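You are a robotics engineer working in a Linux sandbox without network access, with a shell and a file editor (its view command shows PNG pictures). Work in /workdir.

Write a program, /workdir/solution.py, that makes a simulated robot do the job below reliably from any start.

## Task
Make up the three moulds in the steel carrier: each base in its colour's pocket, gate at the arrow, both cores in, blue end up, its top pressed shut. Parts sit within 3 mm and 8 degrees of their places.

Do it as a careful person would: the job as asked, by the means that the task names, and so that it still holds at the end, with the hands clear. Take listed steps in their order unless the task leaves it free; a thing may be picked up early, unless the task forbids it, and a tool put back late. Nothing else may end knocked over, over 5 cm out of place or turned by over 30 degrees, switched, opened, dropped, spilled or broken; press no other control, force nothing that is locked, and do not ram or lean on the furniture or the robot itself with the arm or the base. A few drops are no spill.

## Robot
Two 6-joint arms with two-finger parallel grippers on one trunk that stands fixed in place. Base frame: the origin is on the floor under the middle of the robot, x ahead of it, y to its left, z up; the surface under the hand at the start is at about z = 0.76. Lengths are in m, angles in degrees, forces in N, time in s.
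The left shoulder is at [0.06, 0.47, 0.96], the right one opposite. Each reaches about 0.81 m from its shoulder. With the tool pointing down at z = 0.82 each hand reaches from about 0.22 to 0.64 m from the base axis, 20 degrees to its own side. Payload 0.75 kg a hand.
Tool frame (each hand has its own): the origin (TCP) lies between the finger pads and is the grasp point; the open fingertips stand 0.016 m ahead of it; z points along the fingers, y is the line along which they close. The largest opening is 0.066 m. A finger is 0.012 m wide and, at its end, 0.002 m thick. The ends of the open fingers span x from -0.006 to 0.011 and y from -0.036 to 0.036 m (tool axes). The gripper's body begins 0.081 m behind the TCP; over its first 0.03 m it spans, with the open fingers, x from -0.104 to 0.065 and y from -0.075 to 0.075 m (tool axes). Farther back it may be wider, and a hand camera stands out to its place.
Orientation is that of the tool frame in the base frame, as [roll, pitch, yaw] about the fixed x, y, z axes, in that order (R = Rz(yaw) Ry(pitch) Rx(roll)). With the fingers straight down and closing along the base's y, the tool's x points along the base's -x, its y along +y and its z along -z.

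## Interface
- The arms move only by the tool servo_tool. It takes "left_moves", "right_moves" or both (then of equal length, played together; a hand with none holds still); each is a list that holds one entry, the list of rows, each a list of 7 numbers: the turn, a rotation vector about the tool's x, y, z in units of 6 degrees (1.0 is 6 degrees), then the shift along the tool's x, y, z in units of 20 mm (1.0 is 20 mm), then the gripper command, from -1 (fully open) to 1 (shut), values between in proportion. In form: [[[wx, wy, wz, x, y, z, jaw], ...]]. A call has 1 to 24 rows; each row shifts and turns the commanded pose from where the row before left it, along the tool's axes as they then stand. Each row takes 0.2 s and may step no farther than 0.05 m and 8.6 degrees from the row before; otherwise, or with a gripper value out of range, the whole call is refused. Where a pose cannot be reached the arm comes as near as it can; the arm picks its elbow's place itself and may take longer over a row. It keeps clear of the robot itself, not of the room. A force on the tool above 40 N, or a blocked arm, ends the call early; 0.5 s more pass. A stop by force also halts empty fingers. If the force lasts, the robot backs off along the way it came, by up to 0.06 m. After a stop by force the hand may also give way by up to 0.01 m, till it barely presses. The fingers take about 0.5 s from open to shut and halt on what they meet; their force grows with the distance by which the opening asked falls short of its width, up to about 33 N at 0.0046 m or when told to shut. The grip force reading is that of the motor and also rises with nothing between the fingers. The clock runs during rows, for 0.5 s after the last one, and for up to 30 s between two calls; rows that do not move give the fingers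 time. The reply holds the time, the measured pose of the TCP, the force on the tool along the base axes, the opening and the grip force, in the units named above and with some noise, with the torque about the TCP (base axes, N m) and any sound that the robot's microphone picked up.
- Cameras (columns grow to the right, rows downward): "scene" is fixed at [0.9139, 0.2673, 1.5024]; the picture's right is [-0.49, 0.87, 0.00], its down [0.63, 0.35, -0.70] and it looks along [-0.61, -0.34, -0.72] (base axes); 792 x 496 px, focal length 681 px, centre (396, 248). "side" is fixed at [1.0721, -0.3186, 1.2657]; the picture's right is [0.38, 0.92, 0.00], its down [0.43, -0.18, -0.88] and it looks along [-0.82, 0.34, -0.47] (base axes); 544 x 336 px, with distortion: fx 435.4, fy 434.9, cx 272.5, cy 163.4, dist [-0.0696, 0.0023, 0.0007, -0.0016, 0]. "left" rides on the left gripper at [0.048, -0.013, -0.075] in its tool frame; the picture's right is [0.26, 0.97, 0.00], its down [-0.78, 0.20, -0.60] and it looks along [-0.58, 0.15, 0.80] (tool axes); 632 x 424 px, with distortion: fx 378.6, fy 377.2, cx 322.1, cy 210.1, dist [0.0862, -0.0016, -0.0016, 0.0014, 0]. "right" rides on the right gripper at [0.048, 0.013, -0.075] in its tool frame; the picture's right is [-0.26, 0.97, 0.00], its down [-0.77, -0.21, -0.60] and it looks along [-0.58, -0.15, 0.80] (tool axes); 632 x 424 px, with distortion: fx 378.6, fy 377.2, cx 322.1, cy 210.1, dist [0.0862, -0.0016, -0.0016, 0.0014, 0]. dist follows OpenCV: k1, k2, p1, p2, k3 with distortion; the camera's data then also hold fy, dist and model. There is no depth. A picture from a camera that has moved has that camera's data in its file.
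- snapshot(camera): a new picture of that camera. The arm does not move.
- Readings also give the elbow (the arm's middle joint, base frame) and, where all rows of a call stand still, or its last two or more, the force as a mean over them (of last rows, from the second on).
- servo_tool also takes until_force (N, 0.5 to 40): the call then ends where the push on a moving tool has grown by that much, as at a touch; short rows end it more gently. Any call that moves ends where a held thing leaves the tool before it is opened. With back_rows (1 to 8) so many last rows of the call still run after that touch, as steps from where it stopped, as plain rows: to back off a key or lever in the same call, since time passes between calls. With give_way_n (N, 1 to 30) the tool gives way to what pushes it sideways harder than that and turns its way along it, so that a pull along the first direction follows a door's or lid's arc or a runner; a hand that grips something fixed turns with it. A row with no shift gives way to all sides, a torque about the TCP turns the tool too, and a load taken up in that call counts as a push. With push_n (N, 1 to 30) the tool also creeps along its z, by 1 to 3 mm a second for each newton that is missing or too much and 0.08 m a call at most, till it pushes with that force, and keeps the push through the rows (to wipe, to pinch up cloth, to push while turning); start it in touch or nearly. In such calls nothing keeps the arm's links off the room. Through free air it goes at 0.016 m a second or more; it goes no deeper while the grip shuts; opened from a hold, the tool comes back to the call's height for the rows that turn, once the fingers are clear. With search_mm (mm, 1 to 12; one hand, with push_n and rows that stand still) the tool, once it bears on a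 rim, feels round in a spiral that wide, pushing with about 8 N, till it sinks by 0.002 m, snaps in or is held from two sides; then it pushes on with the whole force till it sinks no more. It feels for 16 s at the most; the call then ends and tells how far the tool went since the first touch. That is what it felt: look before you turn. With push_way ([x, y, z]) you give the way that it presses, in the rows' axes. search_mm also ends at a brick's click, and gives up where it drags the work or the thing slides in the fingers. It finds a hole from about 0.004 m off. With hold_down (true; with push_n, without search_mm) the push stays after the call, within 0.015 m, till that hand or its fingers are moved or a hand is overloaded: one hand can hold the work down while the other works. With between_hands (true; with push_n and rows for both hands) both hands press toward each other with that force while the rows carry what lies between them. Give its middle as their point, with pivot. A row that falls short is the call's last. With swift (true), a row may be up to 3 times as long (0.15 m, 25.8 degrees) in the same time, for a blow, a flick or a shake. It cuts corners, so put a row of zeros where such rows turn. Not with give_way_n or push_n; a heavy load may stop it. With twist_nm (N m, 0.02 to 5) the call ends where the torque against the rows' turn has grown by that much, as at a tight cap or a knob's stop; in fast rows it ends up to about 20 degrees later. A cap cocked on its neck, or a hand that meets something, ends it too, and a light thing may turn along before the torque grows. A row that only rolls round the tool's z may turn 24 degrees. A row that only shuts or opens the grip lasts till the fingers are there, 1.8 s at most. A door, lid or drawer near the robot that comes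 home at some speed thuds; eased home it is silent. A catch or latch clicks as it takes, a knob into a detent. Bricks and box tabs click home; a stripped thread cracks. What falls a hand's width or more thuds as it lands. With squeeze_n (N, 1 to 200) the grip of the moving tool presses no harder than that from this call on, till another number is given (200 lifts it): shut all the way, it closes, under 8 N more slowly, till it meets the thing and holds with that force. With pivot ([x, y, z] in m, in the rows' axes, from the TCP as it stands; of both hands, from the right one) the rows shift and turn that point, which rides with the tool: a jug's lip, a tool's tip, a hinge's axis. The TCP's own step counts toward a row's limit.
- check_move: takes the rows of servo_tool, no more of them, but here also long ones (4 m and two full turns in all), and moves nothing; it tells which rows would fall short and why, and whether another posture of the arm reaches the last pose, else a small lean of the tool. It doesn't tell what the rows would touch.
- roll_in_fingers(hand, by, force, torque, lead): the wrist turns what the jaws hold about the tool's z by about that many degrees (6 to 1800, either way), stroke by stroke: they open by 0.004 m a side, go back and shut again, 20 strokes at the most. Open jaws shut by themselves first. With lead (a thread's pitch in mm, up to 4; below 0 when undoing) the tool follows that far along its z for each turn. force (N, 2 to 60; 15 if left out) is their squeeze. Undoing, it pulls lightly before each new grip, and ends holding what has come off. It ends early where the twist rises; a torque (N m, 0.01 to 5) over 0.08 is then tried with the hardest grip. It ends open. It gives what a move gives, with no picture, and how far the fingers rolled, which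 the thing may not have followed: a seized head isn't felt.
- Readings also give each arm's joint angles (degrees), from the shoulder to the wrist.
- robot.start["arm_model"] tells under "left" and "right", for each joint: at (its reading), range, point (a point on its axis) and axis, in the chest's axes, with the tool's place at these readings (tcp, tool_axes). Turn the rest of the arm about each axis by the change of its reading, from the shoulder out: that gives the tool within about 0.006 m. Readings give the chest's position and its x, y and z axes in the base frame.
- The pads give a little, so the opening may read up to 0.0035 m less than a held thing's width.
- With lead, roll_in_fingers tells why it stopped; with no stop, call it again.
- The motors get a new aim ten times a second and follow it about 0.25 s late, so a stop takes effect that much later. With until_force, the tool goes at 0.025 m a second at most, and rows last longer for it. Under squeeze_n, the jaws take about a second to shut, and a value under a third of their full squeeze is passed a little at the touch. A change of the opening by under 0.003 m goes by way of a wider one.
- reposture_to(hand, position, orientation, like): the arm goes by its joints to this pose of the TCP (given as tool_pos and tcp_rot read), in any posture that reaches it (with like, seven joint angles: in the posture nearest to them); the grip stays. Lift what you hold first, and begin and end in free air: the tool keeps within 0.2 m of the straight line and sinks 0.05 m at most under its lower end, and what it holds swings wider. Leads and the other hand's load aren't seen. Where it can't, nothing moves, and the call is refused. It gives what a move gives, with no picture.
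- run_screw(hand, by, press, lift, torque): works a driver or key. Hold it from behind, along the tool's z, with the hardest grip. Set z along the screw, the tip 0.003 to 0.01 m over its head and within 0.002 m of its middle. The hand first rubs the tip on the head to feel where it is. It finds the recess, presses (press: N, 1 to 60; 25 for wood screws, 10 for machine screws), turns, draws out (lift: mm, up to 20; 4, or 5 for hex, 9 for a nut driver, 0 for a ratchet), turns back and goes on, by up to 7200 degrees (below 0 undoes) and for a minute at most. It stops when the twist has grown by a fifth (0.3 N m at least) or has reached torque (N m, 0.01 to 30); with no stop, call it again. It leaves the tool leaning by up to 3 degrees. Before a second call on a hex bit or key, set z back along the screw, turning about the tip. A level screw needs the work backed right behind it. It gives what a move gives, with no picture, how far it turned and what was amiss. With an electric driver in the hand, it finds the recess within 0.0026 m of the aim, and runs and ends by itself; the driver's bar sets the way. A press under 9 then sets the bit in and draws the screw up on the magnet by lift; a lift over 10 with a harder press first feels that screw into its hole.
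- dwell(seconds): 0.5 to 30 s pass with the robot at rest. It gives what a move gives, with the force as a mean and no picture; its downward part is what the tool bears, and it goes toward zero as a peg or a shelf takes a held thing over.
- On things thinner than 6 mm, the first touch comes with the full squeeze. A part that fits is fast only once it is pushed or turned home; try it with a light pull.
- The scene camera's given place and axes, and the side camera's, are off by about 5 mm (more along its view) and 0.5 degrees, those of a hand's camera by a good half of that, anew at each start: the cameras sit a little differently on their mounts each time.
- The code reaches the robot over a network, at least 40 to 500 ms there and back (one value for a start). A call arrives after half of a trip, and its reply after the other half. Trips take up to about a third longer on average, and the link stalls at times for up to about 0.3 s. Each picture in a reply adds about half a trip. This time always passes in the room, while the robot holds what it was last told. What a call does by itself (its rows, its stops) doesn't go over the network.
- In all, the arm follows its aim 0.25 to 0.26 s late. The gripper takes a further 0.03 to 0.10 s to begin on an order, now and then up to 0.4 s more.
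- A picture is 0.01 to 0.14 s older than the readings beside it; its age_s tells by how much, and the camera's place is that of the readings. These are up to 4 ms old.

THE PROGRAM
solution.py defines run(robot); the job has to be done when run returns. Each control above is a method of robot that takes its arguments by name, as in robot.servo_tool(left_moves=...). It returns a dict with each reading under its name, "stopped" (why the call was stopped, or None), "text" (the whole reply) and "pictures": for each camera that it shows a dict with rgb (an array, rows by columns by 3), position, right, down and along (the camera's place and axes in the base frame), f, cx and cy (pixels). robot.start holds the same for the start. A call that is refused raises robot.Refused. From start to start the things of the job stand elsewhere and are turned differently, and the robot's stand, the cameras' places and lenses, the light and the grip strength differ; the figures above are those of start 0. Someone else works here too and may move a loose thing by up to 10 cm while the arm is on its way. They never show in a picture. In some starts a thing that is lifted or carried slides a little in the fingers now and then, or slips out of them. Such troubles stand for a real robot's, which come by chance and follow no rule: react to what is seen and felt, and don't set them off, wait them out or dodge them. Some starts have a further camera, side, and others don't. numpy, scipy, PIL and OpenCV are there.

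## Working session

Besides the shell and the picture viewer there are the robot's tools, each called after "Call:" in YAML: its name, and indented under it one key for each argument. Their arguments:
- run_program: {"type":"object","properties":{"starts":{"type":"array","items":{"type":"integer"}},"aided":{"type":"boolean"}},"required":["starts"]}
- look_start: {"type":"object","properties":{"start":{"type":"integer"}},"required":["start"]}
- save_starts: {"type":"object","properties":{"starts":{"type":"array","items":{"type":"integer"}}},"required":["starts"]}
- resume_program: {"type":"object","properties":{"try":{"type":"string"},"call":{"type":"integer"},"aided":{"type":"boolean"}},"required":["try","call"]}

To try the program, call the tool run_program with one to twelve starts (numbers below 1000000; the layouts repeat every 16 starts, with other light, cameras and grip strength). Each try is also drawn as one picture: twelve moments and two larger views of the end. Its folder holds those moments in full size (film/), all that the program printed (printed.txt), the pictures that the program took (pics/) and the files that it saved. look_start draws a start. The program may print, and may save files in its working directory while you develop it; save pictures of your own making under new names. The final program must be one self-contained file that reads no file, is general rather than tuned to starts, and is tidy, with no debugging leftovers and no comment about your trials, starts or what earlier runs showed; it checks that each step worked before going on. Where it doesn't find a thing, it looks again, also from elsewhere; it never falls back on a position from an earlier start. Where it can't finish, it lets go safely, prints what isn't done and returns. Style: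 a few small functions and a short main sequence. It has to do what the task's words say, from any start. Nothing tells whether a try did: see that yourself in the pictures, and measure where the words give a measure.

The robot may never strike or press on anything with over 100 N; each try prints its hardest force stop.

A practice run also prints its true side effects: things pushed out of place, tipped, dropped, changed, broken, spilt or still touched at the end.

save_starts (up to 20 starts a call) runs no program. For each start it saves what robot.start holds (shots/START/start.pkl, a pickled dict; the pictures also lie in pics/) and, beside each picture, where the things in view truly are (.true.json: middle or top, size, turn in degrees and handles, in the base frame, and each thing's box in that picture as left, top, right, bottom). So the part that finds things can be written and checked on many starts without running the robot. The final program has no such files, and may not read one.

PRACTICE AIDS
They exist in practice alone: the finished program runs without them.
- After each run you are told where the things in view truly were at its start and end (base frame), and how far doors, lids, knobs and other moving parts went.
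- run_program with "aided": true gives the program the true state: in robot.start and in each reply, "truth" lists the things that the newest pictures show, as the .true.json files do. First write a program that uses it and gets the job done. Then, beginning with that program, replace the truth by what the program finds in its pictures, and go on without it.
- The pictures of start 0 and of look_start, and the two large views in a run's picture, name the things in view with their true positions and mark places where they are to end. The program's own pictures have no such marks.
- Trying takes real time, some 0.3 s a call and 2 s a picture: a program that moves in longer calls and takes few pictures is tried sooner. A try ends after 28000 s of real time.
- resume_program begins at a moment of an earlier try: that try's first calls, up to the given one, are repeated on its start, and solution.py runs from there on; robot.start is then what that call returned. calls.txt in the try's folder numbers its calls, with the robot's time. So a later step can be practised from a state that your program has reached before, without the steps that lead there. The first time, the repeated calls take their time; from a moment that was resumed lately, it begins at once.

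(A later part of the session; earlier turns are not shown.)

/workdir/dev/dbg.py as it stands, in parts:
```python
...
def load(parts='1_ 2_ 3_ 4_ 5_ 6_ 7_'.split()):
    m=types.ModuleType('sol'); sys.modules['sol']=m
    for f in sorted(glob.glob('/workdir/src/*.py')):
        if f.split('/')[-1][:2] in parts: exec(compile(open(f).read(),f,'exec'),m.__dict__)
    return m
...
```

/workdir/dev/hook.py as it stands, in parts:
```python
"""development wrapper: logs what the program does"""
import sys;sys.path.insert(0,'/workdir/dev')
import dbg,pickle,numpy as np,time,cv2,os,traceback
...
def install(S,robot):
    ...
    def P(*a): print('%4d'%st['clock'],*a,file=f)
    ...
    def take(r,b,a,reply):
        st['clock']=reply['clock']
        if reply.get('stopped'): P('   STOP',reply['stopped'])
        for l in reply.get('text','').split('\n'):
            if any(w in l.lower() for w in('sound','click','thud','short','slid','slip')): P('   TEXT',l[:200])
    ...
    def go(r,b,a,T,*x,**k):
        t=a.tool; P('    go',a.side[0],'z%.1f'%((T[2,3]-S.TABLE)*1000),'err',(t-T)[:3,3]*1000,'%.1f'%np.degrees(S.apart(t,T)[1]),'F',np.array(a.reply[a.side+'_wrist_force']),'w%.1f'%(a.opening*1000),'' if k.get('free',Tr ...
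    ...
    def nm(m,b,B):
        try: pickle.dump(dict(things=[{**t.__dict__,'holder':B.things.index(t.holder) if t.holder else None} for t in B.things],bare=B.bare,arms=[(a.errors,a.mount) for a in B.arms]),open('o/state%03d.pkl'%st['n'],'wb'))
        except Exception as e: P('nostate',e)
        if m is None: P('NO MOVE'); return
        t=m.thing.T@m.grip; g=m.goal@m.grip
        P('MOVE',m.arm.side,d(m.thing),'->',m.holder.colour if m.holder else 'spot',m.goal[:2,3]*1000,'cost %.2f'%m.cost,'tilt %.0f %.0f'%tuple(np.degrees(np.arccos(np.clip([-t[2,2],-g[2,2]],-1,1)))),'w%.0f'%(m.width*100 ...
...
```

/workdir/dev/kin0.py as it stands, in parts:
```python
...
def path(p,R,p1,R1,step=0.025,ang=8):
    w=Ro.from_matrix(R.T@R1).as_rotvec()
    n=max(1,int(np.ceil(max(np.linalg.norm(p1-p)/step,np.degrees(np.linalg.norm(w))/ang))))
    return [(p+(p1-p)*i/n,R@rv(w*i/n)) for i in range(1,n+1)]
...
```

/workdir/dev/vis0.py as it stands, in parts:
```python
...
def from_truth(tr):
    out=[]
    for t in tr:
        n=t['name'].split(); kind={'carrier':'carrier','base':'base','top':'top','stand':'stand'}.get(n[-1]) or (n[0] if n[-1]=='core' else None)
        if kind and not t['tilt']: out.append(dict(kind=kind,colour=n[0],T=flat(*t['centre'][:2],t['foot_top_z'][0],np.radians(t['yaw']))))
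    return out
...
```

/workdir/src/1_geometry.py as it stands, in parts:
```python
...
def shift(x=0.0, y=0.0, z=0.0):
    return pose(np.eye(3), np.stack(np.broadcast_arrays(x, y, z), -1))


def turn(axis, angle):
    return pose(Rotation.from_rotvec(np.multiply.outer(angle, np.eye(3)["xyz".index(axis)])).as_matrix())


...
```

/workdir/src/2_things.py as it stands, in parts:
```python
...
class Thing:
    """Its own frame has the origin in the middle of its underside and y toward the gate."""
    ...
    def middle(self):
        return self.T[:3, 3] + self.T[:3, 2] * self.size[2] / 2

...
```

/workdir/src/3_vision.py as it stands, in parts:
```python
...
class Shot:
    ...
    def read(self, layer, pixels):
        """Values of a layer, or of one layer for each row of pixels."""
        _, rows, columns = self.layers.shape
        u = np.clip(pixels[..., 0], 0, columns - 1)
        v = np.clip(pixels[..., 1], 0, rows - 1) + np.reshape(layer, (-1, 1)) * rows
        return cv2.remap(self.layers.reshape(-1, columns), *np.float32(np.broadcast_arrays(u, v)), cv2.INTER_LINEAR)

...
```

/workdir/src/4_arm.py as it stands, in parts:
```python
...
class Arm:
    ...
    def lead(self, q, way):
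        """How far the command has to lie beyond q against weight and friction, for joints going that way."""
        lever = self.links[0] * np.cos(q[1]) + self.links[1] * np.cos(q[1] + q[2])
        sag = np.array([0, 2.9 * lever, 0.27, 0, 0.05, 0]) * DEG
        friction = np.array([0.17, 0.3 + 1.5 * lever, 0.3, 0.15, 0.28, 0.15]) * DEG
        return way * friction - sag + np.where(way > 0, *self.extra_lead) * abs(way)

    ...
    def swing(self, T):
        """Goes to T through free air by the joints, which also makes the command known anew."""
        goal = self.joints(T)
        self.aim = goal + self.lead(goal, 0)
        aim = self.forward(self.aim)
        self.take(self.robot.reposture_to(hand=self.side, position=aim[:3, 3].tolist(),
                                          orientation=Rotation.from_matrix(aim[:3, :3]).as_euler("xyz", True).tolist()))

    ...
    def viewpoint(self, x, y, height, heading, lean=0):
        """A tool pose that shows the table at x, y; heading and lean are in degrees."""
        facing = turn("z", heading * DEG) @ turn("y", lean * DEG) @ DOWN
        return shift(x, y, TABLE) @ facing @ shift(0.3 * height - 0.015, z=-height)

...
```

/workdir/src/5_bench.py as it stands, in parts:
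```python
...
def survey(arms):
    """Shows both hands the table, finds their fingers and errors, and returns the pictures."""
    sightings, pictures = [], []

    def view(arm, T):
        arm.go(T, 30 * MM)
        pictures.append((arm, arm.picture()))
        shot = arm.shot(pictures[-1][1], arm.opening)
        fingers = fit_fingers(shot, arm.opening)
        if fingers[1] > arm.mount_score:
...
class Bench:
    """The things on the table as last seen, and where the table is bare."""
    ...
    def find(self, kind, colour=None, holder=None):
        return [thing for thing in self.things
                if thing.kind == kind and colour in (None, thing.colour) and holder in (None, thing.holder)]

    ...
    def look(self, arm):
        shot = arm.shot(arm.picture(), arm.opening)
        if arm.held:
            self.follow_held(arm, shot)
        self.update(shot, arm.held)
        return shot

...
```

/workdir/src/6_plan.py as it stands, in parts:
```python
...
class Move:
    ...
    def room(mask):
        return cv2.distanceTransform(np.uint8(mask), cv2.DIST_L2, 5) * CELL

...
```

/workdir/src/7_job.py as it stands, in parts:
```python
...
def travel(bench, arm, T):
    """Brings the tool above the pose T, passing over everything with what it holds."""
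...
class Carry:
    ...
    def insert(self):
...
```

Call:
run_program:
  starts: [0,4,9]
  aided: true

```text
start 0: the program ran to its end; ended at 1092 s after 633 calls; force stops 0; side effects: none; picture: runs/009_start0/film.png
truly, at the start (base frame, m): steel mould carrier middle [0.496, 0.126, 0.767], turned -89.0 degrees; pink mould base middle [0.379, 0.142, 0.774], turned 63.0 degrees; broad blue-tipped core middle [0.526, -0.075, 0.781], turned -90.0 degrees; narrow blue-tipped core middle [0.486, -0.075, 0.781], turned -90.0 degrees; brown mould base middle [0.386, 0.068, 0.774], turned -90.0 degrees; broad blue-tipped core middle [0.569, -0.142, 0.776], turned 137.0 degrees; narrow blue-tipped core middle [0.486, -0.115, 0.781], turned -90.0 degrees; purple mould base middle [0.389, 0.263, 0.774], turned -100.0 degrees; broad blue-tipped core middle [0.535, -0.303, 0.776], turned -128.0 degrees; narrow blue-tipped core middle [0.44, -0.047, 0.776], turned -11.0 degrees; pink mould top middle [0.459, -0.266, 0.77], turned -105.0 degrees; brown mould top middle [0.374, -0.028, 0.77], turned 20.0 degrees; purple mould top middle [0.382, -0.122, 0.77], turned -94.0 degrees; core stand middle [0.506, -0.115, 0.767], turned -90.0 degrees; bench scale tare button middle [0.634, -0.225, 0.779], slid to -0.0 (shut 0.0, open 0.002)
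truly, at the end (base frame, m): steel mould carrier middle [0.496, 0.126, 0.767], turned -89.0 degrees; pink mould base middle [0.491, 0.199, 0.78], turned -89.0 degrees; broad blue-tipped core middle [0.498, 0.2, 0.79], turned 91.0 degrees; narrow blue-tipped core middle [0.476, 0.199, 0.79], turned 91.0 degrees; brown mould base middle [0.492, 0.126, 0.78], turned -89.0 degrees; broad blue-tipped core middle [0.5, 0.051, 0.79], turned -89.0 degrees; narrow blue-tipped core middle [0.479, 0.051, 0.79], turned -89.0 degrees; purple mould base middle [0.493, 0.051, 0.78], turned -89.0 degrees; broad blue-tipped core middle [0.498, 0.127, 0.79], turned -88.0 degrees; narrow blue-tipped core middle [0.477, 0.126, 0.79], turned 91.0 degrees; pink mould top middle [0.491, 0.199, 0.802], turned -89.0 degrees; brown mould top middle [0.492, 0.126, 0.803], turned -88.0 degrees; purple mould top middle [0.493, 0.051, 0.802], turned -89.0 degrees; core stand middle [0.504, -0.117, 0.767], turned -89.0 degrees; rubber stamp middle [0.64, -0.34, 0.796], turned -84.0 degrees; bench scale tare button middle [0.634, -0.225, 0.779], slid to -0.0 (shut 0.0, open 0.002)
truly, parts that move: bench scale tare button slides from 0 (shut) to 2 (open) mm: -0 at the start, -0 to -0 on the way, -0 at the end
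seated 12 cpu 102

start 4: the program ran to its end; ended at 995 s after 570 calls; force stops 0; side effects: none; picture: runs/009_start4/film.png
truly, at the start (base frame, m): steel mould carrier middle [0.455, 0.178, 0.767], turned -92.0 degrees; pink mould base middle [0.313, 0.22, 0.774], turned -86.0 degrees; broad blue-tipped core middle [0.476, -0.025, 0.781], turned -90.0 degrees; narrow blue-tipped core middle [0.49, 0.031, 0.776], turned -95.0 degrees; brown mould base middle [0.317, 0.113, 0.774], turned -10.0 degrees; broad blue-tipped core middle [0.519, -0.061, 0.776], turned -11.0 degrees; narrow blue-tipped core middle [0.436, -0.065, 0.781], turned -90.0 degrees; purple mould base middle [0.398, 0.367, 0.774], turned -94.0 degrees; broad blue-tipped core middle [0.442, -0.178, 0.776], turned 45.0 degrees; narrow blue-tipped core middle [0.373, -0.072, 0.776], turned -70.0 degrees; pink mould top middle [0.352, -0.176, 0.77], turned 42.0 degrees; brown mould top middle [0.328, 0.018, 0.77], turned -95.0 degrees; purple mould top middle [0.315, -0.086, 0.77], turned -96.0 degrees; core stand middle [0.456, -0.065, 0.767], turned -90.0 degrees; wax ring middle [0.596, 0.131, 0.767], turned -82.0 degrees; wax ring middle [0.591, 0.09, 0.767], turned -104.0 degrees
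truly, at the end (base frame, m): steel mould carrier middle [0.455, 0.178, 0.767], turned -92.0 degrees; pink mould base middle [0.454, 0.252, 0.78], turned -92.0 degrees; broad blue-tipped core middle [0.456, 0.105, 0.79], turned -92.0 degrees; narrow blue-tipped core middle [0.436, 0.18, 0.79], turned 88.0 degrees; brown mould base middle [0.452, 0.179, 0.78], turned -92.0 degrees; broad blue-tipped core middle [0.46, 0.252, 0.79], turned -91.0 degrees; narrow blue-tipped core middle [0.434, 0.106, 0.79], turned -92.0 degrees; purple mould base middle [0.449, 0.105, 0.78], turned -92.0 degrees; broad blue-tipped core middle [0.458, 0.179, 0.79], turned 89.0 degrees; narrow blue-tipped core middle [0.439, 0.252, 0.79], turned 89.0 degrees; pink mould top middle [0.454, 0.252, 0.803], turned -91.0 degrees; brown mould top middle [0.451, 0.179, 0.803], turned -93.0 degrees; purple mould top middle [0.449, 0.105, 0.803], turned -92.0 degrees; rubber stamp middle [0.59, -0.29, 0.796], turned -84.0 degrees; talc tin lid middle [0.595, 0.25, 0.778], turned -90.0 degrees; talc tin middle [0.595, 0.25, 0.771], turned -90.0 degrees
truly, parts that move: bench scale tare button slides from 0 (shut) to 2 (open) mm: -0 at the start, -0 to -0 on the way, -0 at the end
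seated 12 cpu 68

start 9: the program ran to its end; ended at 869 s after 579 calls; force stops 0; side effects: none; picture: runs/009_start9/film.png
truly, at the start (base frame, m): steel mould carrier middle [0.458, 0.16, 0.767], turned -83.0 degrees; pink mould base middle [0.309, 0.207, 0.774], turned -6.0 degrees; broad blue-tipped core middle [0.516, 0.001, 0.776], turned -131.0 degrees; narrow blue-tipped core middle [0.388, -0.076, 0.776], turned -59.0 degrees; brown mould base middle [0.326, 0.102, 0.774], turned -34.0 degrees; broad blue-tipped core middle [0.508, -0.058, 0.776], turned -122.0 degrees; narrow blue-tipped core middle [0.436, -0.065, 0.781], turned -90.0 degrees; purple mould base middle [0.345, 0.378, 0.774], turned -24.0 degrees; broad blue-tipped core middle [0.533, -0.098, 0.769], turned 86.0 degrees; narrow blue-tipped core middle [0.39, -0.108, 0.776], turned 73.0 degrees; pink mould top middle [0.404, -0.195, 0.77], turned -95.0 degrees; brown mould top middle [0.344, 0.006, 0.77], turned -90.0 degrees; purple mould top middle [0.326, -0.098, 0.77], turned 167.0 degrees; core stand middle [0.456, -0.065, 0.767], turned -90.0 degrees; wax ring middle [0.591, 0.09, 0.767], turned -104.0 degrees; wax ring middle [0.596, 0.131, 0.767], turned -82.0 degrees
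truly, at the end (base frame, m): steel mould carrier middle [0.459, 0.16, 0.767], turned -83.0 degrees; pink mould base middle [0.446, 0.234, 0.78], turned -83.0 degrees; broad blue-tipped core middle [0.46, 0.161, 0.79], turned -82.0 degrees; narrow blue-tipped core middle [0.449, 0.084, 0.79], turned -83.0 degrees; brown mould base middle [0.454, 0.16, 0.78], turned -82.0 degrees; broad blue-tipped core middle [0.452, 0.235, 0.79], turned -83.0 degrees; narrow blue-tipped core middle [0.431, 0.232, 0.79], turned -82.0 degrees; purple mould base middle [0.463, 0.086, 0.78], turned -83.0 degrees; broad blue-tipped core middle [0.47, 0.087, 0.79], turned 97.0 degrees; narrow blue-tipped core middle [0.44, 0.158, 0.79], turned -82.0 degrees; pink mould top middle [0.446, 0.234, 0.802], turned -82.0 degrees; brown mould top middle [0.454, 0.16, 0.803], turned -83.0 degrees; purple mould top middle [0.463, 0.087, 0.803], turned -84.0 degrees; rubber stamp middle [0.59, -0.29, 0.796], turned -84.0 degrees; talc tin lid middle [0.595, 0.25, 0.778], turned -90.0 degrees; core stand middle [0.456, -0.065, 0.767], turned -90.0 degrees
truly, parts that move: bench scale tare button slides from 0 (shut) to 2 (open) mm: -0 at the start, -0 to -0 on the way, -0 at the end
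seated 12 cpu 98
```

```bash
cd /workdir; cat > dev/sum.py <<'E'
import sys,glob,re
for f in sorted(glob.glob('/workdir/runs/'+sys.argv[1]+'*/log.txt')):
    print('==',f.split('/')[-2]); L=open(f).read().split('\n'); cur=None
    for l in L:
        if ' MOVE ' in l and 'NO MOVE' not in l:
            m=re.match(r'\s*(\d+) MOVE (\w+) (\S+) .* t(\d+) .*-> (\w+) .*cost (\S+) tilt (\d+) (\d+)',l); g=m.groups()
            cur='%4s %s %s%s>%s c%s t%s/%s'%(g[0],g[1][0],g[2][:2]+g[2][-3:],'(tilt %s)'%g[3] if int(g[3])>3 else '',g[4][:2],g[5],g[6],g[7]); n=0; up=0; prev=False
        elif cur and ' go ' in l:
            n+=1; c='contact' in l
            up+=c and not prev; prev=c
        if 'NOT P' in l or 'PLACED' in l:
            print(cur,'gos',n,'pushes',up-1,l[5:130].strip() if 'NOT' in l else ''); cur=None
        elif any(w in l for w in('SEARCH','LOST','STOP','TEXT','Error','NO MOVE','PRESS','NOTE')): print('  ',l[:150])
E
python3 dev/sum.py 009; grep -n "MOVE left top" runs/009_start0/log.txt | head -3
```

```text
== 009_start0
  96 l ba/pi>st c1.78 t1/0 gos 17 pushes 1 
 145 l ba/br>st c1.78 t0/0 gos 24 pushes 1 
 188 l ba/pu>st c2.01 t5/5 gos 31 pushes 1 
 243 l na/bl>br c2.06 t20/20 gos 17 pushes 1 
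 292 r na/bl>sp c2.22 t5/5 gos 13 pushes 1 
 339 l na/bl>pi c1.01 t0/1 gos 21 pushes 1 
    425     LOST narrow/bl [508.8 -68.1   7.7] y-89 t90 s0.00
 409 r na/bl>sp c2.40 t10/10 gos 12 pushes 1 
 447 l na/bl>pu c1.25 t5/5 gos 56 pushes 3 
 548 r br/bl>sp c2.51 t15/15 gos 14 pushes 1 
 586 l br/bl>pi c1.02 t0/1 gos 19 pushes 1 
 636 r br/bl>sp c2.71 t10/10 gos 12 pushes 1 
 670 l br/bl>br c1.02 t0/1 gos 32 pushes 1 
 734 r br/bl>sp c2.80 t10/10 gos 16 pushes 1 
 778 l br/bl>pu c1.17 t5/6 gos 25 pushes 1 
 838 l to/br>br c1.44 t5/5 gos 20 pushes 1 
 883 r to/pi>sp c2.65 t10/10 gos 15 pushes 1 
 933 l to/pi>pi c1.01 t0/1 gos 16 pushes 1 
 987 r to/pu>sp c3.10 t5/5 gos 16 pushes 1 
1030 l to/pu>pu c1.15 t5/6 gos 18 pushes 1 
   1081 NO MOVE
== 009_start4
    100 SEARCH ['purple', 'blue'] 0.480 -0.025 0.13
    112 SEARCH ['purple'] 0.347 -0.073 0.13
    115 SEARCH ['purple'] 0.390 0.351 0.13
 122 l ba/br>st c1.76 t1/0 gos 23 pushes 2 
 178 l ba/pi>st c1.76 t0/0 gos 18 pushes 1 
 215 l ba/pu>st c1.78 t1/0 gos 34 pushes 5 
 283 l na/bl>br c1.68 t10/10 gos 30 pushes 1 
 349 l na/bl>pi c1.80 t15/15 gos 27 pushes 1 
 414 l br/bl>pu c2.10 t25/25 gos 20 pushes 1 
 465 r na/bl>sp c2.36 t0/0 gos 13 pushes 1 
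 509 l na/bl>pu c1.33 t0/1 gos 25 pushes 1 
 576 r br/bl>sp c2.54 t0/0 gos 12 pushes 1 
 621 l br/bl>br c1.39 t5/4 gos 37 pushes 1 
 704 r br/bl>sp c2.78 t15/15 gos 13 pushes 1 
 746 l br/bl>pi c1.01 t0/2 gos 16 pushes 1 
 788 l to/br>br c1.13 t10/8 gos 20 pushes 1 
 840 l to/pu>pu c1.66 t10/10 gos 22 pushes 1 
 887 r to/pi>sp c2.44 t0/0 gos 12 pushes 1 
 927 l to/pi>pi c1.06 t0/2 gos 24 pushes 1 
    983 NO MOVE
== 009_start9
     84 SEARCH ['blue'] 0.437 -0.072 0.13
     95 SEARCH ['blue'] 0.389 -0.077 0.13
  99 l ba/br>st c1.76 t1/0 gos 27 pushes 1 
 147 l ba/pi>st c1.76 t1/0 gos 13 pushes 1 
 186 l ba/pu>st c1.81 t0/1 gos 27 pushes 1 
 231 l na/bl>pi c1.84 t15/15 gos 5 pushes 0 NOT PICKED
 248 l br/bl>br c1.97 t20/20 gos 25 pushes 1 
 294 l na/bl>pi c2.41 t25/24 gos 23 pushes 1 
 340 l na/bl>pu c2.46 t15/16 gos 19 pushes 1 
 379 r na/bl>sp c2.73 t15/15 gos 13 pushes 1 
 413 l na/bl>br c1.29 t15/14 gos 20 pushes 1 
 462 r br/bl>sp c2.74 t10/10 gos 18 pushes 1 
 500 l br/bl>pi c1.04 t5/5 gos 29 pushes 1 
 549 r br/bl(tilt 90)>sp c6.96 t15/15 gos 13 pushes 1 
 581 l br/bl(tilt 90)>sp c5.48 t50/40 gos 13 pushes 1 
 621 l br/bl>pu c1.03 t0/1 gos 37 pushes 1 
 675 l to/br>br c1.32 t0/1 gos 21 pushes 1 
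 710 l to/pu>pu c1.72 t15/15 gos 23 pushes 1 
 770 r to/pi>sp c2.39 t0/0 gos 13 pushes 1 
 811 l to/pi>pi c1.02 t0/2 gos 21 pushes 1 
    866 NO MOVE
688: 838 MOVE left top/br [373.6 -24.    9.4] y21 t0 s1.00 -> brown [ 490.1  131.4] cost 1.44 tilt 5 5 w46 q [-39. -28.  44.  -2.  75. 145.] cpu 1.0
759: 933 MOVE left top/pi [ 368.2   65.5   10.4] y120 t0 s1.00 -> pink [ 487.6  204.9] cost 1.01 tilt 0 1 w46 q [-34. -39.  66.   3.  60. -30.] cpu 0.1
824:1030 MOVE left top/pu [ 369.6   18.6   10.4] y-60 t0 s0.99 -> purple [ 492.1   57.8] cost 1.15 tilt 5 6 w46 q [-47. -22.  34.   5.  71. 135.] cpu 0.0
```

View /workdir/runs/009_start9/film.png

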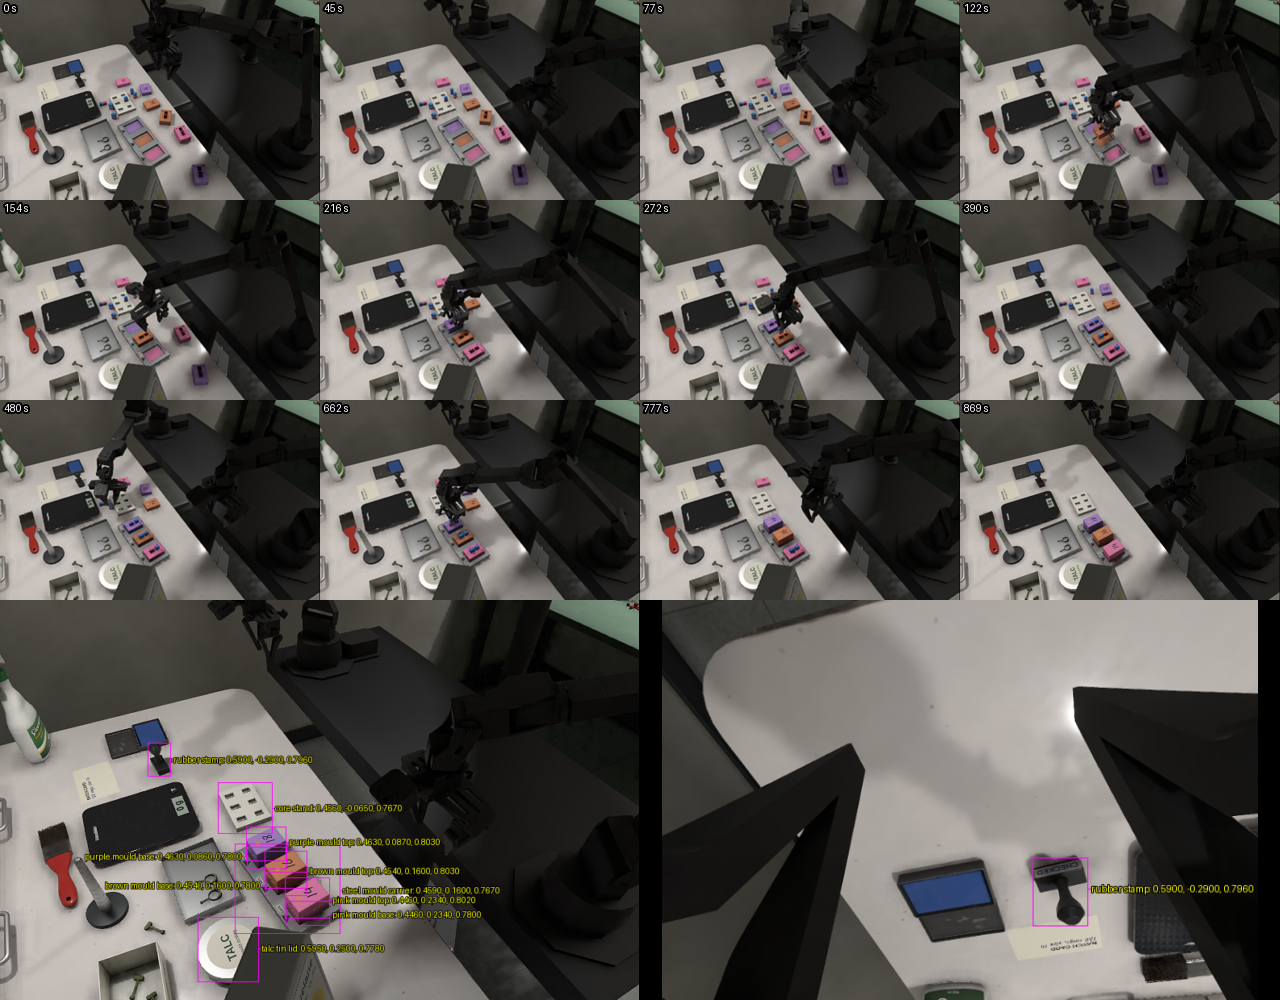

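```bash
cd /workdir; sed -n '688,735p' runs/009_start0/log.txt | cut -c1-170 | grep -v '  look\|held' | tail -22; echo; grep -n "miss\|PLACED" runs/009_start*/log.txt | cut -d: -f3- | cut -c1-200 | grep -B1 PLACED | grep -v '^--' | sed 's/ in [a-z]* / /' | cut -c5-170 | head -76; tail -3 runs/009_start9/calls.txt | cut -c1-200
```

```text
 864     go l z71.4 err [ 3.3 -1.   4. ] 0.8 F [ 0.8 -0.5  2.4] w44.9 
 866     go l z71.4 err [ 0.4  0.7 -1.5] 0.2 F [-2.8  2.2  0.8] w44.8 
 867     go l z71.4 err [ 0.6  0.2  1. ] 0.2 F [ 8.5 -7.1 -1.6] w44.8 
 868     go l z71.4 err [-0.   0.9 -0.3] 0.2 F [-2.   1.7 -0.2] w44.8 
 869     go l z71.4 err [-0.8  0.6 -0.9] 0.3 F [-8.4  7.7 -0.6] w44.8 
 869     miss [ 0.2 -0.2 -0.1 -1.5  0.4 16.2] TRUE tilt 0 yaw -88.0 z 60 rel [ 0.  1.] est [-1.5  0.3] z 59.8
 871     go l z71.2 err [ 0.6  1.6 -1.1] 0.2 F [-8.6  6.9  0.1] w45.2 
 872     go l z71.2 err [ 0.3  0.1 -0.9] 0.2 F [-5.8  4.8 -0.8] w45.2 
 872     miss [ 0.1 -0.1 -0.1 -0.5  0.1 16.2] TRUE tilt 0 yaw -88.0 z 60 rel [ 1.  0.] est [-0.4 -0. ] z 59.8
 874     go l z64.4 err [ 0.9  0.3  0.4] 0.4 F [ 0.9 -1.4  2. ] w45.2 contact
 876     go l z58.8 err [ 0.1  0.3 -0.4] 0.3 F [ 0.3 -1.1  1.3] w44.9 contact
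 877     go l z52.4 err [-0.3  0.   1.4] 0.4 F [-3.5  2.4  3.3] w45.0 contact
 878     go l z51.2 err [ 0.2 -0.3  2.5] 0.1 F [-2.9  1.4  4.8] w45.0 contact
 880     jaw 55.8 -> 55.9 F0
 881     go l z82.1 err [ 1.2  0.   1.8] 0.5 F [ 1.7 -0.8 -2.6] w55.9 
 883     go l z96.3 err [-0.2  0.  -0.3] 0.1 F [-11.8   8.3  -1.6] w66.2 
 883   PLACED top/br [ 489.7  132.7   43.2] y-87 t0 s0.99 in brown [ 0.1 -0.   0.8 -0.2 -0.1 -0.6] TRUE tilt 0 yaw -88.0 z 43 rel [ 0.  0.] est [-0.1  0.1] z 43.2
 883 MOVE right top/pi [ 463.4 -259.9   10. ] y-104 t0 s1.00 -> spot [ 366.   66.] cost 2.65 tilt 10 10 w46 q [  61.  -17.   30.   -6.   71. -147.] cpu 0.6
 894     go l z220.0 err [ 1.  -0.8  1.7] 0.4 F [ 4.2 -3.2  1.7] w66.2 
 897     go r z103.4 err [ 0.7 -0.8  0.8] 0.4 F [-7.1 -3.9  0.6] w65.9 
 897     identify top/pi [ 463.5 -260.1   10.9] y-104 t0 s1.00 
 899     go r z45.5 err [ 0.4  0.9  0.4] 0.3 F [-8.7 -3.1  2.2] w55.9 

     miss [ 0.  -0.  -0.2 -0.5 -0.4 11. ] TRUE tilt 1 yaw -89.0 z 31 rel [-6. 73.] est [-7.2 73.4] z 29.3
   PLACED base/pi [ 486.8  206.6   18.9] y-88 t0 s0.87 [-0.3 -0.   0.2 -0.2  0.4  0.5] TRUE tilt 0 yaw -89.0 z 20 rel [-5. 74.] est [-6.4 74. ] z 18.9
     miss [-0.1 -0.2 -0.1 -0.5  0.6  9.1] TRUE tilt 1 yaw -89.0 z 29 rel [-5. -1.] est [-4.5  0.3] z 27.6
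   PLACED base/br [ 490.   131.6   19.1] y-88 t0 s0.89 [-0.3 -0.  -0.   0.4  0.9  0.7] TRUE tilt 0 yaw -89.0 z 20 rel [-3. -1.] est [-3.  -0.5] z 19.1
     miss [-0.1 -0.2  0.1 -0.5  0.2 11.3] TRUE tilt 0 yaw -89.0 z 31 rel [ -3. -74.] est [ -1.7 -73.9] z 29.9
   PLACED base/pu [ 492.9   57.4   19.4] y-88 t0 s0.93 [-0.4 -0.1  0.1  0.7  0.9  0.8] TRUE tilt 0 yaw -89.0 z 20 rel [ -3. -74.] est [ -0.1 -74.7] z 19.4
     miss [-0.6  0.1 -0.2 -0.1 -0.  20.5] TRUE tilt 1 yaw 93.0 z 51 rel [-16.   0.] est [-15.2  -0.5] z 50.5
   PLACED narrow/bl [ 474.7  131.6   30.6] y-88 t0 s0.98 [-0.1  0.1 -0.  -0.2  1.   0.1] TRUE tilt 0 yaw 93.0 z 30 rel [-15.   0.] est [-14.   -0.4] z 30.6
     miss [ 0.2  0.3 -0.4 -1.3  0.3 70.4] TRUE tilt 0 yaw -62.0 z 86
   PLACED narrow/bl [ 345.4   44.    15.2] y120 t0 s0.81 [-0.2 -0.1  0.2  2.1 -0.5 -0.8] TRUE tilt 0 yaw -61.0 z 16
     miss [ 0.  -0.4 -0.1  0.4 -0.  21. ] TRUE tilt 1 yaw 91.0 z 53 rel [-16.  -1.] est [-14.7  -0.8] z 51.4
   PLACED narrow/bl [ 471.2  205.8   30.9] y-88 t1 s0.91 [ 0.   0.1 -0.  -0.1  0.6 -0.3] TRUE tilt 0 yaw 91.0 z 30 rel [-15.  -1.] est [-14.4  -0.6] z 30.9
     miss [-0.3  0.   0.2  0.2 -0.8 68.1] TRUE tilt 0 yaw -32.0 z 84
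   PLACED narrow/bl [ 381.4   50.2   16.2] y149 t0 s0.85 [-0.3 -0.3 -0.8 -1.  -1.   0.2] TRUE tilt 0 yaw -32.0 z 16
     miss [-0.2  0.3  0.7 -1.4 -3.7  2.6] TRUE tilt 6 yaw -86.0 z 36 rel [-16.   0.] est [-14.8  -2.4] z 33.2
   PLACED narrow/bl [ 478.6   58.1   30.2] y93 t2 s0.99 [   0.1    2.1 -179.2    0.8    1.4   -0.9] TRUE tilt 0 yaw -89.0 z 30 rel [-15.   0.] est [-14.   -1.1] z 30.
     miss [-0.3 -0.1  0.2 -0.4 -1.9 70. ] TRUE tilt 1 yaw -31.0 z 86
   PLACED broad/bl [ 402.6   50.1   16.1] y150 t0 s0.81 [-0.3 -0.2 -0.4  0.6 -2.2  0.1] TRUE tilt 0 yaw -31.0 z 16
     miss [ 0.1  0.1 -0.  -0.1 -0.4 21.7] TRUE tilt 1 yaw 91.0 z 52 rel [ 5. -1.] est [ 5.8 -0.5] z 53.0
   PLACED broad/bl [ 492.6  207.1   31.2] y-88 t1 s0.79 [-0.   0.1  0.2 -0.7  0.4 -0.1] TRUE tilt 0 yaw 91.0 z 30 rel [ 6.  0.] est [ 6.4  0.7] z 31.2
     miss [ 0.1 -0.1  0.2 -1.6  1.2 69.6] TRUE tilt 0 yaw -31.0 z 85
   PLACED broad/bl [ 346.8   80.6   16.5] y149 t0 s0.84 [-0.2 -0.2 -0.5 -0.3 -1.   0.5] TRUE tilt 0 yaw -31.0 z 16
     miss [-0.2 -0.1  0.3  0.2 -0.8 22.1] TRUE tilt 1 yaw -89.0 z 53 rel [ 7.  0.] est [ 6.3 -0.6] z 53.2
   PLACED broad/bl [ 495.4  132.6   30.6] y92 t0 s0.78 [   0.2    0.  -179.9    0.    -0.4   -0.2] TRUE tilt 0 yaw -89.0 z 30 rel [ 6.  0.] est [ 5.6  0.1] z 30.6
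     miss [-0.2  0.2  0.2 -0.2  0.1 68.9] TRUE tilt 0 yaw 149.0 z 85
   PLACED broad/bl [ 358.1   50.2   16.1] y149 t0 s0.82 [ 0.1 -0.2 -1.1  0.1 -0.2  0.1] TRUE tilt 0 yaw 148.0 z 16
     miss [-0.2 -0.2 -0.   0.7 -0.2  9. ] TRUE tilt 2 yaw -88.0 z 37 rel [ 7.  1.] est [ 6.5  0.4] z 38.7
   PLACED broad/bl [ 499.3   56.7   30.8] y-88 t3 s0.84 [-0.  -0.   0.3  1.4  0.3 -0.4] TRUE tilt 0 yaw -89.0 z 30 rel [ 7.  0.] est [ 6.3 -0.6] z 30.8
     miss [ 0.1 -0.1 -0.1 -0.5  0.1 16.2] TRUE tilt 0 yaw -88.0 z 60 rel [ 1.  0.] est [-0.4 -0. ] z 59.8
   PLACED top/br [ 489.7  132.7   43.2] y-87 t0 s0.99 [ 0.1 -0.   0.8 -0.2 -0.1 -0.6] TRUE tilt 0 yaw -88.0 z 43 rel [ 0.  0.] est [-0.1  0.1] z 43.2
     miss [-0.4  0.4 -0.1 -2.  -1.4 72.1] TRUE tilt 1 yaw 119.0 z 81
   PLACED top/pi [ 368.2   65.5   10.4] y120 t0 s1.00 [-0.   0.1  0.1 -1.5 -1.7  0.4] TRUE tilt 0 yaw 119.0 z 10
     miss [-0.1  0.  -0.1 -0.   0.  16.1] TRUE tilt 1 yaw -90.0 z 60 rel [ 0. -2.] est [-0.4 -0.1] z 60.0
   PLACED top/pi [ 486.8  206.1   42.8] y-89 t0 s0.98 [-0.5 -0.2  0.1 -1.2 -0.7 -1.2] TRUE tilt 0 yaw -89.0 z 42 rel [ 0.  0.] est [-1.   1.1] z 42.8
     miss [ 0.2  1.   0.1 -2.1 -0.9 72.7] TRUE tilt 0 yaw -61.0 z 82
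   PLACED top/pu [ 369.6   18.6   10.4] y-60 t0 s0.99 [-0.1  0.1  0.2 -0.8 -0.1  0.4] TRUE tilt 0 yaw -61.0 z 10
     miss [-0.2  0.   0.1 -0.5  0.1 17.4] TRUE tilt 1 yaw -88.0 z 59 rel [-1.  1.] est [-0.8  0.5] z 59.1
   PLACED top/pu [ 493.    56.4   42.3] y-88 t1 s0.98 [-0.4  0.3 -0.1  1.5  0.9  0.6] TRUE tilt 0 yaw -89.0 z 42 rel [ 0.  0.] est [ 0.7 -1.2] z 42.3
     miss [-0.   0.4 -0.1  0.  -0.2 11. ] TRUE tilt 2 yaw -92.0 z 30 rel [-4.  0.] est [-4.5  0.2] z 28.5
   PLACED base/br [ 454.9  183.5   18.8] y-91 t1 s0.93 [-0.   0.2  0.2  0.  -0.1  0.3] TRUE tilt 0 yaw -92.0 z 20 rel [-4.  0.] est [-4. -0.] z 18.8
     miss [ 0.2 -0.3 -0.1  0.4 -0.6 10.7] TRUE tilt 0 yaw -92.0 z 31 rel [-1. 75.] est [-2.1 73.6] z 29.3
   PLACED base/pi [ 456.3  257.9   19.2] y-91 t0 s0.90 [ 0.1  0.2  0.   0.1 -0.4  1.6] TRUE tilt 0 yaw -92.0 z 20 rel [-1. 75.] est [-2.6 74. ] z 19.2
     miss [-0.2 -0.1  0.1 -0.1  0.4 10. ] TRUE tilt 1 yaw -92.0 z 30 rel [ -6. -73.] est [ -5.8 -73.6] z 28.4
   PLACED base/pu [ 454.   108.8   18.9] y-91 t1 s0.93 [ 0.1  0.  -0.1  0.5  0.1  0.6] TRUE tilt 0 yaw -92.0 z 20 rel [ -6. -74.] est [ -5.5 -74.5] z 18.9
     miss [-0.4 -0.4 -0.  -0.5  0.9 21.4] TRUE tilt 1 yaw 89.0 z 52 rel [-14.   2.] est [-15.3   1.3] z 51.7
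   PLACED narrow/bl [ 440.9  184.7   30.6] y-91 t2 s0.99 [ 0.1 -0.1  0.2 -0.1 -1.  -0.1] TRUE tilt 0 yaw 89.0 z 30 rel [-15.   1.] est [-15.7   0.5] z 30.6
     miss [  0.2   0.2   0.2   1.4   1.3  14.7] TRUE tilt 4 yaw 89.0 z 45 rel [-14.   1.] est [-13.5   1.3] z 45.5
   PLACED narrow/bl [ 442.7  256.5   30.4] y-91 t1 s0.88 [-0.1  0.   0.1 -0.4  0.  -0.3] TRUE tilt 0 yaw 89.0 z 30 rel [-15.   0.] est [-14.9   0.4] z 30.4
     miss [ 0.1  0.2 -0.6 -0.4 -0.3 15.6] TRUE tilt 1 yaw -91.0 z 45 rel [ 5. -1.] est [ 5.7 -0.3] z 45.1
   PLACED broad/bl [ 460.3  108.2   29.7] y88 t1 s0.96 [  -0.1   -0.1 -179.9    0.8    0.3    0. ] TRUE tilt 0 yaw -92.0 z 30 rel [ 6. -1.] est [ 6.4 -0.8] z 29.7
     miss [-0.4 -0.1  0.3  0.4  0.8 69.3] TRUE tilt 1 yaw -121.0 z 84
   PLACED narrow/bl [298.1 -26.1  16. ] y60 t0 s0.87 [ 0.3  0.1  0.4  1.7  1.  -0. ] TRUE tilt 0 yaw -121.0 z 16
     miss [ 0.1 -0.2  0.1 -0.2  0.7 21. ] TRUE tilt 2 yaw -92.0 z 51 rel [-15.   1.] est [-15.1   1.4] z 51.1
   PLACED narrow/bl [ 438.9  109.    29.9] y89 t2 s0.95 [  -0.     0.  -179.8    0.6   -0.4   -0.2] TRUE tilt 0 yaw -91.0 z 30 rel [-16.   1.] est [-15.3   0.2] z 29.
     miss [-0.2  0.1  0.1  0.8  0.6 67.2] TRUE tilt 0 yaw 59.0 z 83
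   PLACED broad/bl [384.1 -29.6  15.1] y60 t0 s0.80 [ 0.2  0.  -0.5  2.1  1.2 -0.9] TRUE tilt 0 yaw 59.0 z 16
     miss [-0.  -0.1  0.1  0.3  0.5 21.3] TRUE tilt 1 yaw 89.0 z 52 rel [ 7.  0.] est [ 6.5  0.5] z 50.9
   PLACED broad/bl [ 462.4  183.8   30. ] y89 t2 s0.98 [   0.1   -0.  -180.     0.2   -0.2   -0.1] TRUE tilt 0 yaw 89.0 z 30 rel [ 6.  0.] est [ 6.1 -0.2] z 30.0
     miss [-0.   0.  -0.   0.2 -0.1 71.6] TRUE tilt 0 yaw -31.0 z 87
   PLACED broad/bl [ 336.3   83.7   16.5] y150 t0 s0.81 [-0.2 -0.3 -0.3  0.7 -1.7  0.5] TRUE tilt 0 yaw -31.0 z 16
     miss [-0.4 -0.3  0.2  0.3 -0.4 22. ] TRUE tilt 2 yaw -90.0 z 53 rel [ 5. -1.] est [ 6.3 -0.7] z 53.0
   PLACED broad/bl [ 462.4  257.5   30.7] y90 t3 s0.84 [  -0.    -0.  -179.8   -0.9   -0.1   -0.2] TRUE tilt 0 yaw -91.0 z 30 rel [ 6.  0.] est [ 6.   0.4] z 30.7
     miss [-0.1 -0.   0.1  0.1  0.4 16.6] TRUE tilt 2 yaw -93.0 z 58 rel [ 0.  1.] est [ 0.8  0.5] z 58.0
   PLACED top/br [ 455.6  183.6   42.2] y-93 t1 s0.97 [ 0.3  0.3 -0.8  1.6 -1.   0.5] TRUE tilt 0 yaw -93.0 z 43 rel [-1.  0.] est [-0.5 -1.3] z 42.2
     miss [-0.   0.  -0.2 -0.4  0.5 16.5] TRUE tilt 2 yaw -92.0 z 60 rel [ 0.  2.] est [-0.3  1.2] z 59.4
   PLACED top/pu [ 454.2  110.    43.2] y-91 t1 s0.98 [-0.1  0.3 -0.1  0.5 -0.4  0.2] TRUE tilt 0 yaw -92.0 z 43 rel [ 0.  0.] est [-0.3  0.1] z 43.2
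     miss [-0.1  0.1  0.1  0.3 -0.1 74.6] TRUE tilt 0 yaw -1.0 z 85
   PLACED top/pi [ 358.     3.5   10. ] y-0 t0 s0.98 [ 0.   0.1 -0.1 -0.   1.5 -0. ] TRUE tilt 0 yaw -1.0 z 10
     miss [-0.   0.1 -0.1 -0.2  0.4 17. ] TRUE tilt 2 yaw -92.0 z 60 rel [ 0.  0.] est [ 0.2 -0.3] z 59.5
   PLACED top/pi [ 457.8  257.7   42.9] y-91 t1 s0.98 [ 0.4 -0.5  0.1 -1.3  0.1  0.3] TRUE tilt 0 yaw -91.0 z 43 rel [ 0.  0.] est [ 0.4  0.6] z 42.9
     miss [ 0.1 -0.1  0.  -0.5  0.1 12.6] TRUE tilt 1 yaw -83.0 z 33 rel [-4.  0.] est [-4.4 -0.3] z 30.4
   PLACED base/br [ 455.7  161.9   18.6] y-83 t1 s0.89 [-0.3 -0.1  0.3 -0.6  0.4  0.2] TRUE tilt 0 yaw -83.0 z 20 rel [-3.  0.] est [-3.5  0.2] z 18.6
     miss [ 0.1  0.1 -0.1  0.2  0.3  9.9] TRUE tilt 1 yaw -83.0 z 30 rel [-12.  74.] est [-11.8  73.5] z 27.9
   PLACED base/pi [ 446.1  235.1   18.4] y-83 t1 s0.82 [-0.3  0.4  0.2 -0.6 -0.4  1.8] TRUE tilt 0 yaw -83.0 z 20 rel [-12.  74.] est [-12.8  73.8] z 18.4
     miss [-0.1  0.   0.  -0.3  0.5 10.9] TRUE tilt 2 yaw -83.0 z 32 rel [  4. -73.] est [  3.8 -73.3] z 29.3
   PLACED base/pu [ 463.9   88.2   18.7] y-83 t1 s0.86 [-0.7 -0.   0.4 -0.6  0.9  0.3] TRUE tilt 0 yaw -83.0 z 20 rel [  5. -73.] est [  5.  -73.2] z 18.7
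577 866.6 s servo_tool
578 866.7 s snapshot
579 869.4 s servo_tool
```

```bash
cd /workdir; cat >> dev/hook.py <<'E'

def restore(S,robot,run,state=None):
    """arms and bench as they were in an earlier try"""
    import glob
    run=glob.glob('/workdir/runs/'+run+'*')[0]; now=robot.start
    f=sorted(glob.glob(run+'/o/state*.pkl'))[-1] if state is None else run+'/o/state%03d.pkl'%state
    D=pickle.load(open(f,'rb'))
    class R: start=pickle.load(open(run+'/survey.pkl','rb'))['start']
    arms=[S.Arm(R,h) for h in('left','right')]
    for a,(e,m) in zip(arms,D['arms']):
        a.robot=robot; a.errors,a.mount=e,m
        if now is not None and a.side+'_tool_pos' in now: a.take(now); a.aim=a.q+a.lead(a.q,0)
    B=S.Bench(arms); B.things=[S.Thing(**t) for t in D['things']]; B.bare=D['bare']
    if 'table' in D: B.table=D['table']
    for t in B.things: t.holder=None if t.holder is None else B.things[t.holder]
    return B
E
sed -i 's/bare=B.bare,/bare=B.bare,table=B.table,/' dev/hook.py
cat > solution.py <<'E'
import sys;sys.path.insert(0,'/workdir/dev')
import hook,dbg,numpy as np,cv2
def run(robot):
    S=dbg.load(); st=hook.install(S,robot); B=hook.restore(S,robot,'009_start9'); a=B.arms[0]; P=S.P
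    a.swing(a.rest)
    def side(tag):
        t=B.find('top','brown')[0]
        S.travel(B,a,a.viewpoint(t.middle[0]+0.045,t.middle[1],0.085,-15,-25)); 
        r=robot.snapshot(camera='left'); cv2.imwrite(tag+'.png',r['pictures']['left']['rgb'][...,::-1])
        P(tag,[(u['name'],u['centre'],u['tilt'],u['foot_top_z']) for u in r['truth'] if 'top' in u['name']])
    side('before')
    for t in B.find('top'):
        opts=[S.shift(z=0.020)@t.T@S.turn('z',f*np.pi/2)@S.DOWN@S.turn('y',p*S.DEG)@S.inv(S.shift(0.003,0,0.0165)) for p in(0,5,-5,10,-10) for f in(1,3)]
        T=[T for T in opts if a.room(T)>0.03][0]
        a.jaw=0; S.travel(B,a,S.shift(z=0.02)@T); B.look(a); a.go(S.shift(z=0.004)@T)
        for dz in(-3,-6,-9,-12,-16,-3):
            a.go(S.shift(z=dz*.001)@T,0.004,free=False)
        P(a.reply['text'][-300:])
        a.go(S.shift(z=0.03)@T)
    a.jaw=S.WIDE_OPEN
    side('after')
E
```

```text
(no output)
```

Call:
resume_program:
  try: "009_start9"
  call: 579
  aided: true

```text
start 9: the program ran to its end; ended at 916 s after 35 calls; force stops 0; side effects: none; picture: runs/010_start9/film.png
truly, at the start (base frame, m): steel mould carrier middle [0.458, 0.16, 0.767], turned -83.0 degrees; pink mould base middle [0.309, 0.207, 0.774], turned -6.0 degrees; broad blue-tipped core middle [0.516, 0.001, 0.776], turned -131.0 degrees; narrow blue-tipped core middle [0.388, -0.076, 0.776], turned -59.0 degrees; brown mould base middle [0.326, 0.102, 0.774], turned -34.0 degrees; broad blue-tipped core middle [0.508, -0.058, 0.776], turned -122.0 degrees; narrow blue-tipped core middle [0.436, -0.065, 0.781], turned -90.0 degrees; purple mould base middle [0.345, 0.378, 0.774], turned -24.0 degrees; broad blue-tipped core middle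 [0.533, -0.098, 0.769], turned 86.0 degrees; narrow blue-tipped core middle [0.39, -0.108, 0.776], turned 73.0 degrees; pink mould top middle [0.404, -0.195, 0.77], turned -95.0 degrees; brown mould top middle [0.344, 0.006, 0.77], turned -90.0 degrees; purple mould top middle [0.326, -0.098, 0.77], turned 167.0 degrees; core stand middle [0.456, -0.065, 0.767], turned -90.0 degrees; wax ring middle [0.591, 0.09, 0.767], turned -104.0 degrees; wax ring middle [0.596, 0.131, 0.767], turned -82.0 degrees
truly, at the end (base frame, m): steel mould carrier middle [0.459, 0.16, 0.767], turned -83.0 degrees; pink mould base middle [0.446, 0.232, 0.78], turned -83.0 degrees; broad blue-tipped core middle [0.462, 0.16, 0.79], turned -83.0 degrees; narrow blue-tipped core middle [0.45, 0.084, 0.79], turned -83.0 degrees; brown mould base middle [0.455, 0.159, 0.78], turned -83.0 degrees; broad blue-tipped core middle [0.452, 0.233, 0.79], turned -83.0 degrees; narrow blue-tipped core middle [0.432, 0.231, 0.79], turned -82.0 degrees; purple mould base middle [0.465, 0.086, 0.78], turned -83.0 degrees; broad blue-tipped core middle [0.471, 0.087, 0.79], turned 97.0 degrees; narrow blue-tipped core middle [0.441, 0.157, 0.79], turned -83.0 degrees; pink mould top middle [0.446, 0.232, 0.802], turned -82.0 degrees; brown mould top middle [0.455, 0.159, 0.802], turned -83.0 degrees; purple mould top middle [0.465, 0.086, 0.802], turned -84.0 degrees; wax ring middle [0.596, 0.131, 0.767], turned -82.0 degrees; wax ring middle [0.591, 0.09, 0.767], turned -104.0 degrees; talc tin lid middle [0.595, 0.25, 0.778], turned -90.0 degrees
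truly, parts that move: bench scale tare button slides from 0 (shut) to 2 (open) mm: -0 at the start, -0 to -0 on the way, -0 at the end
```

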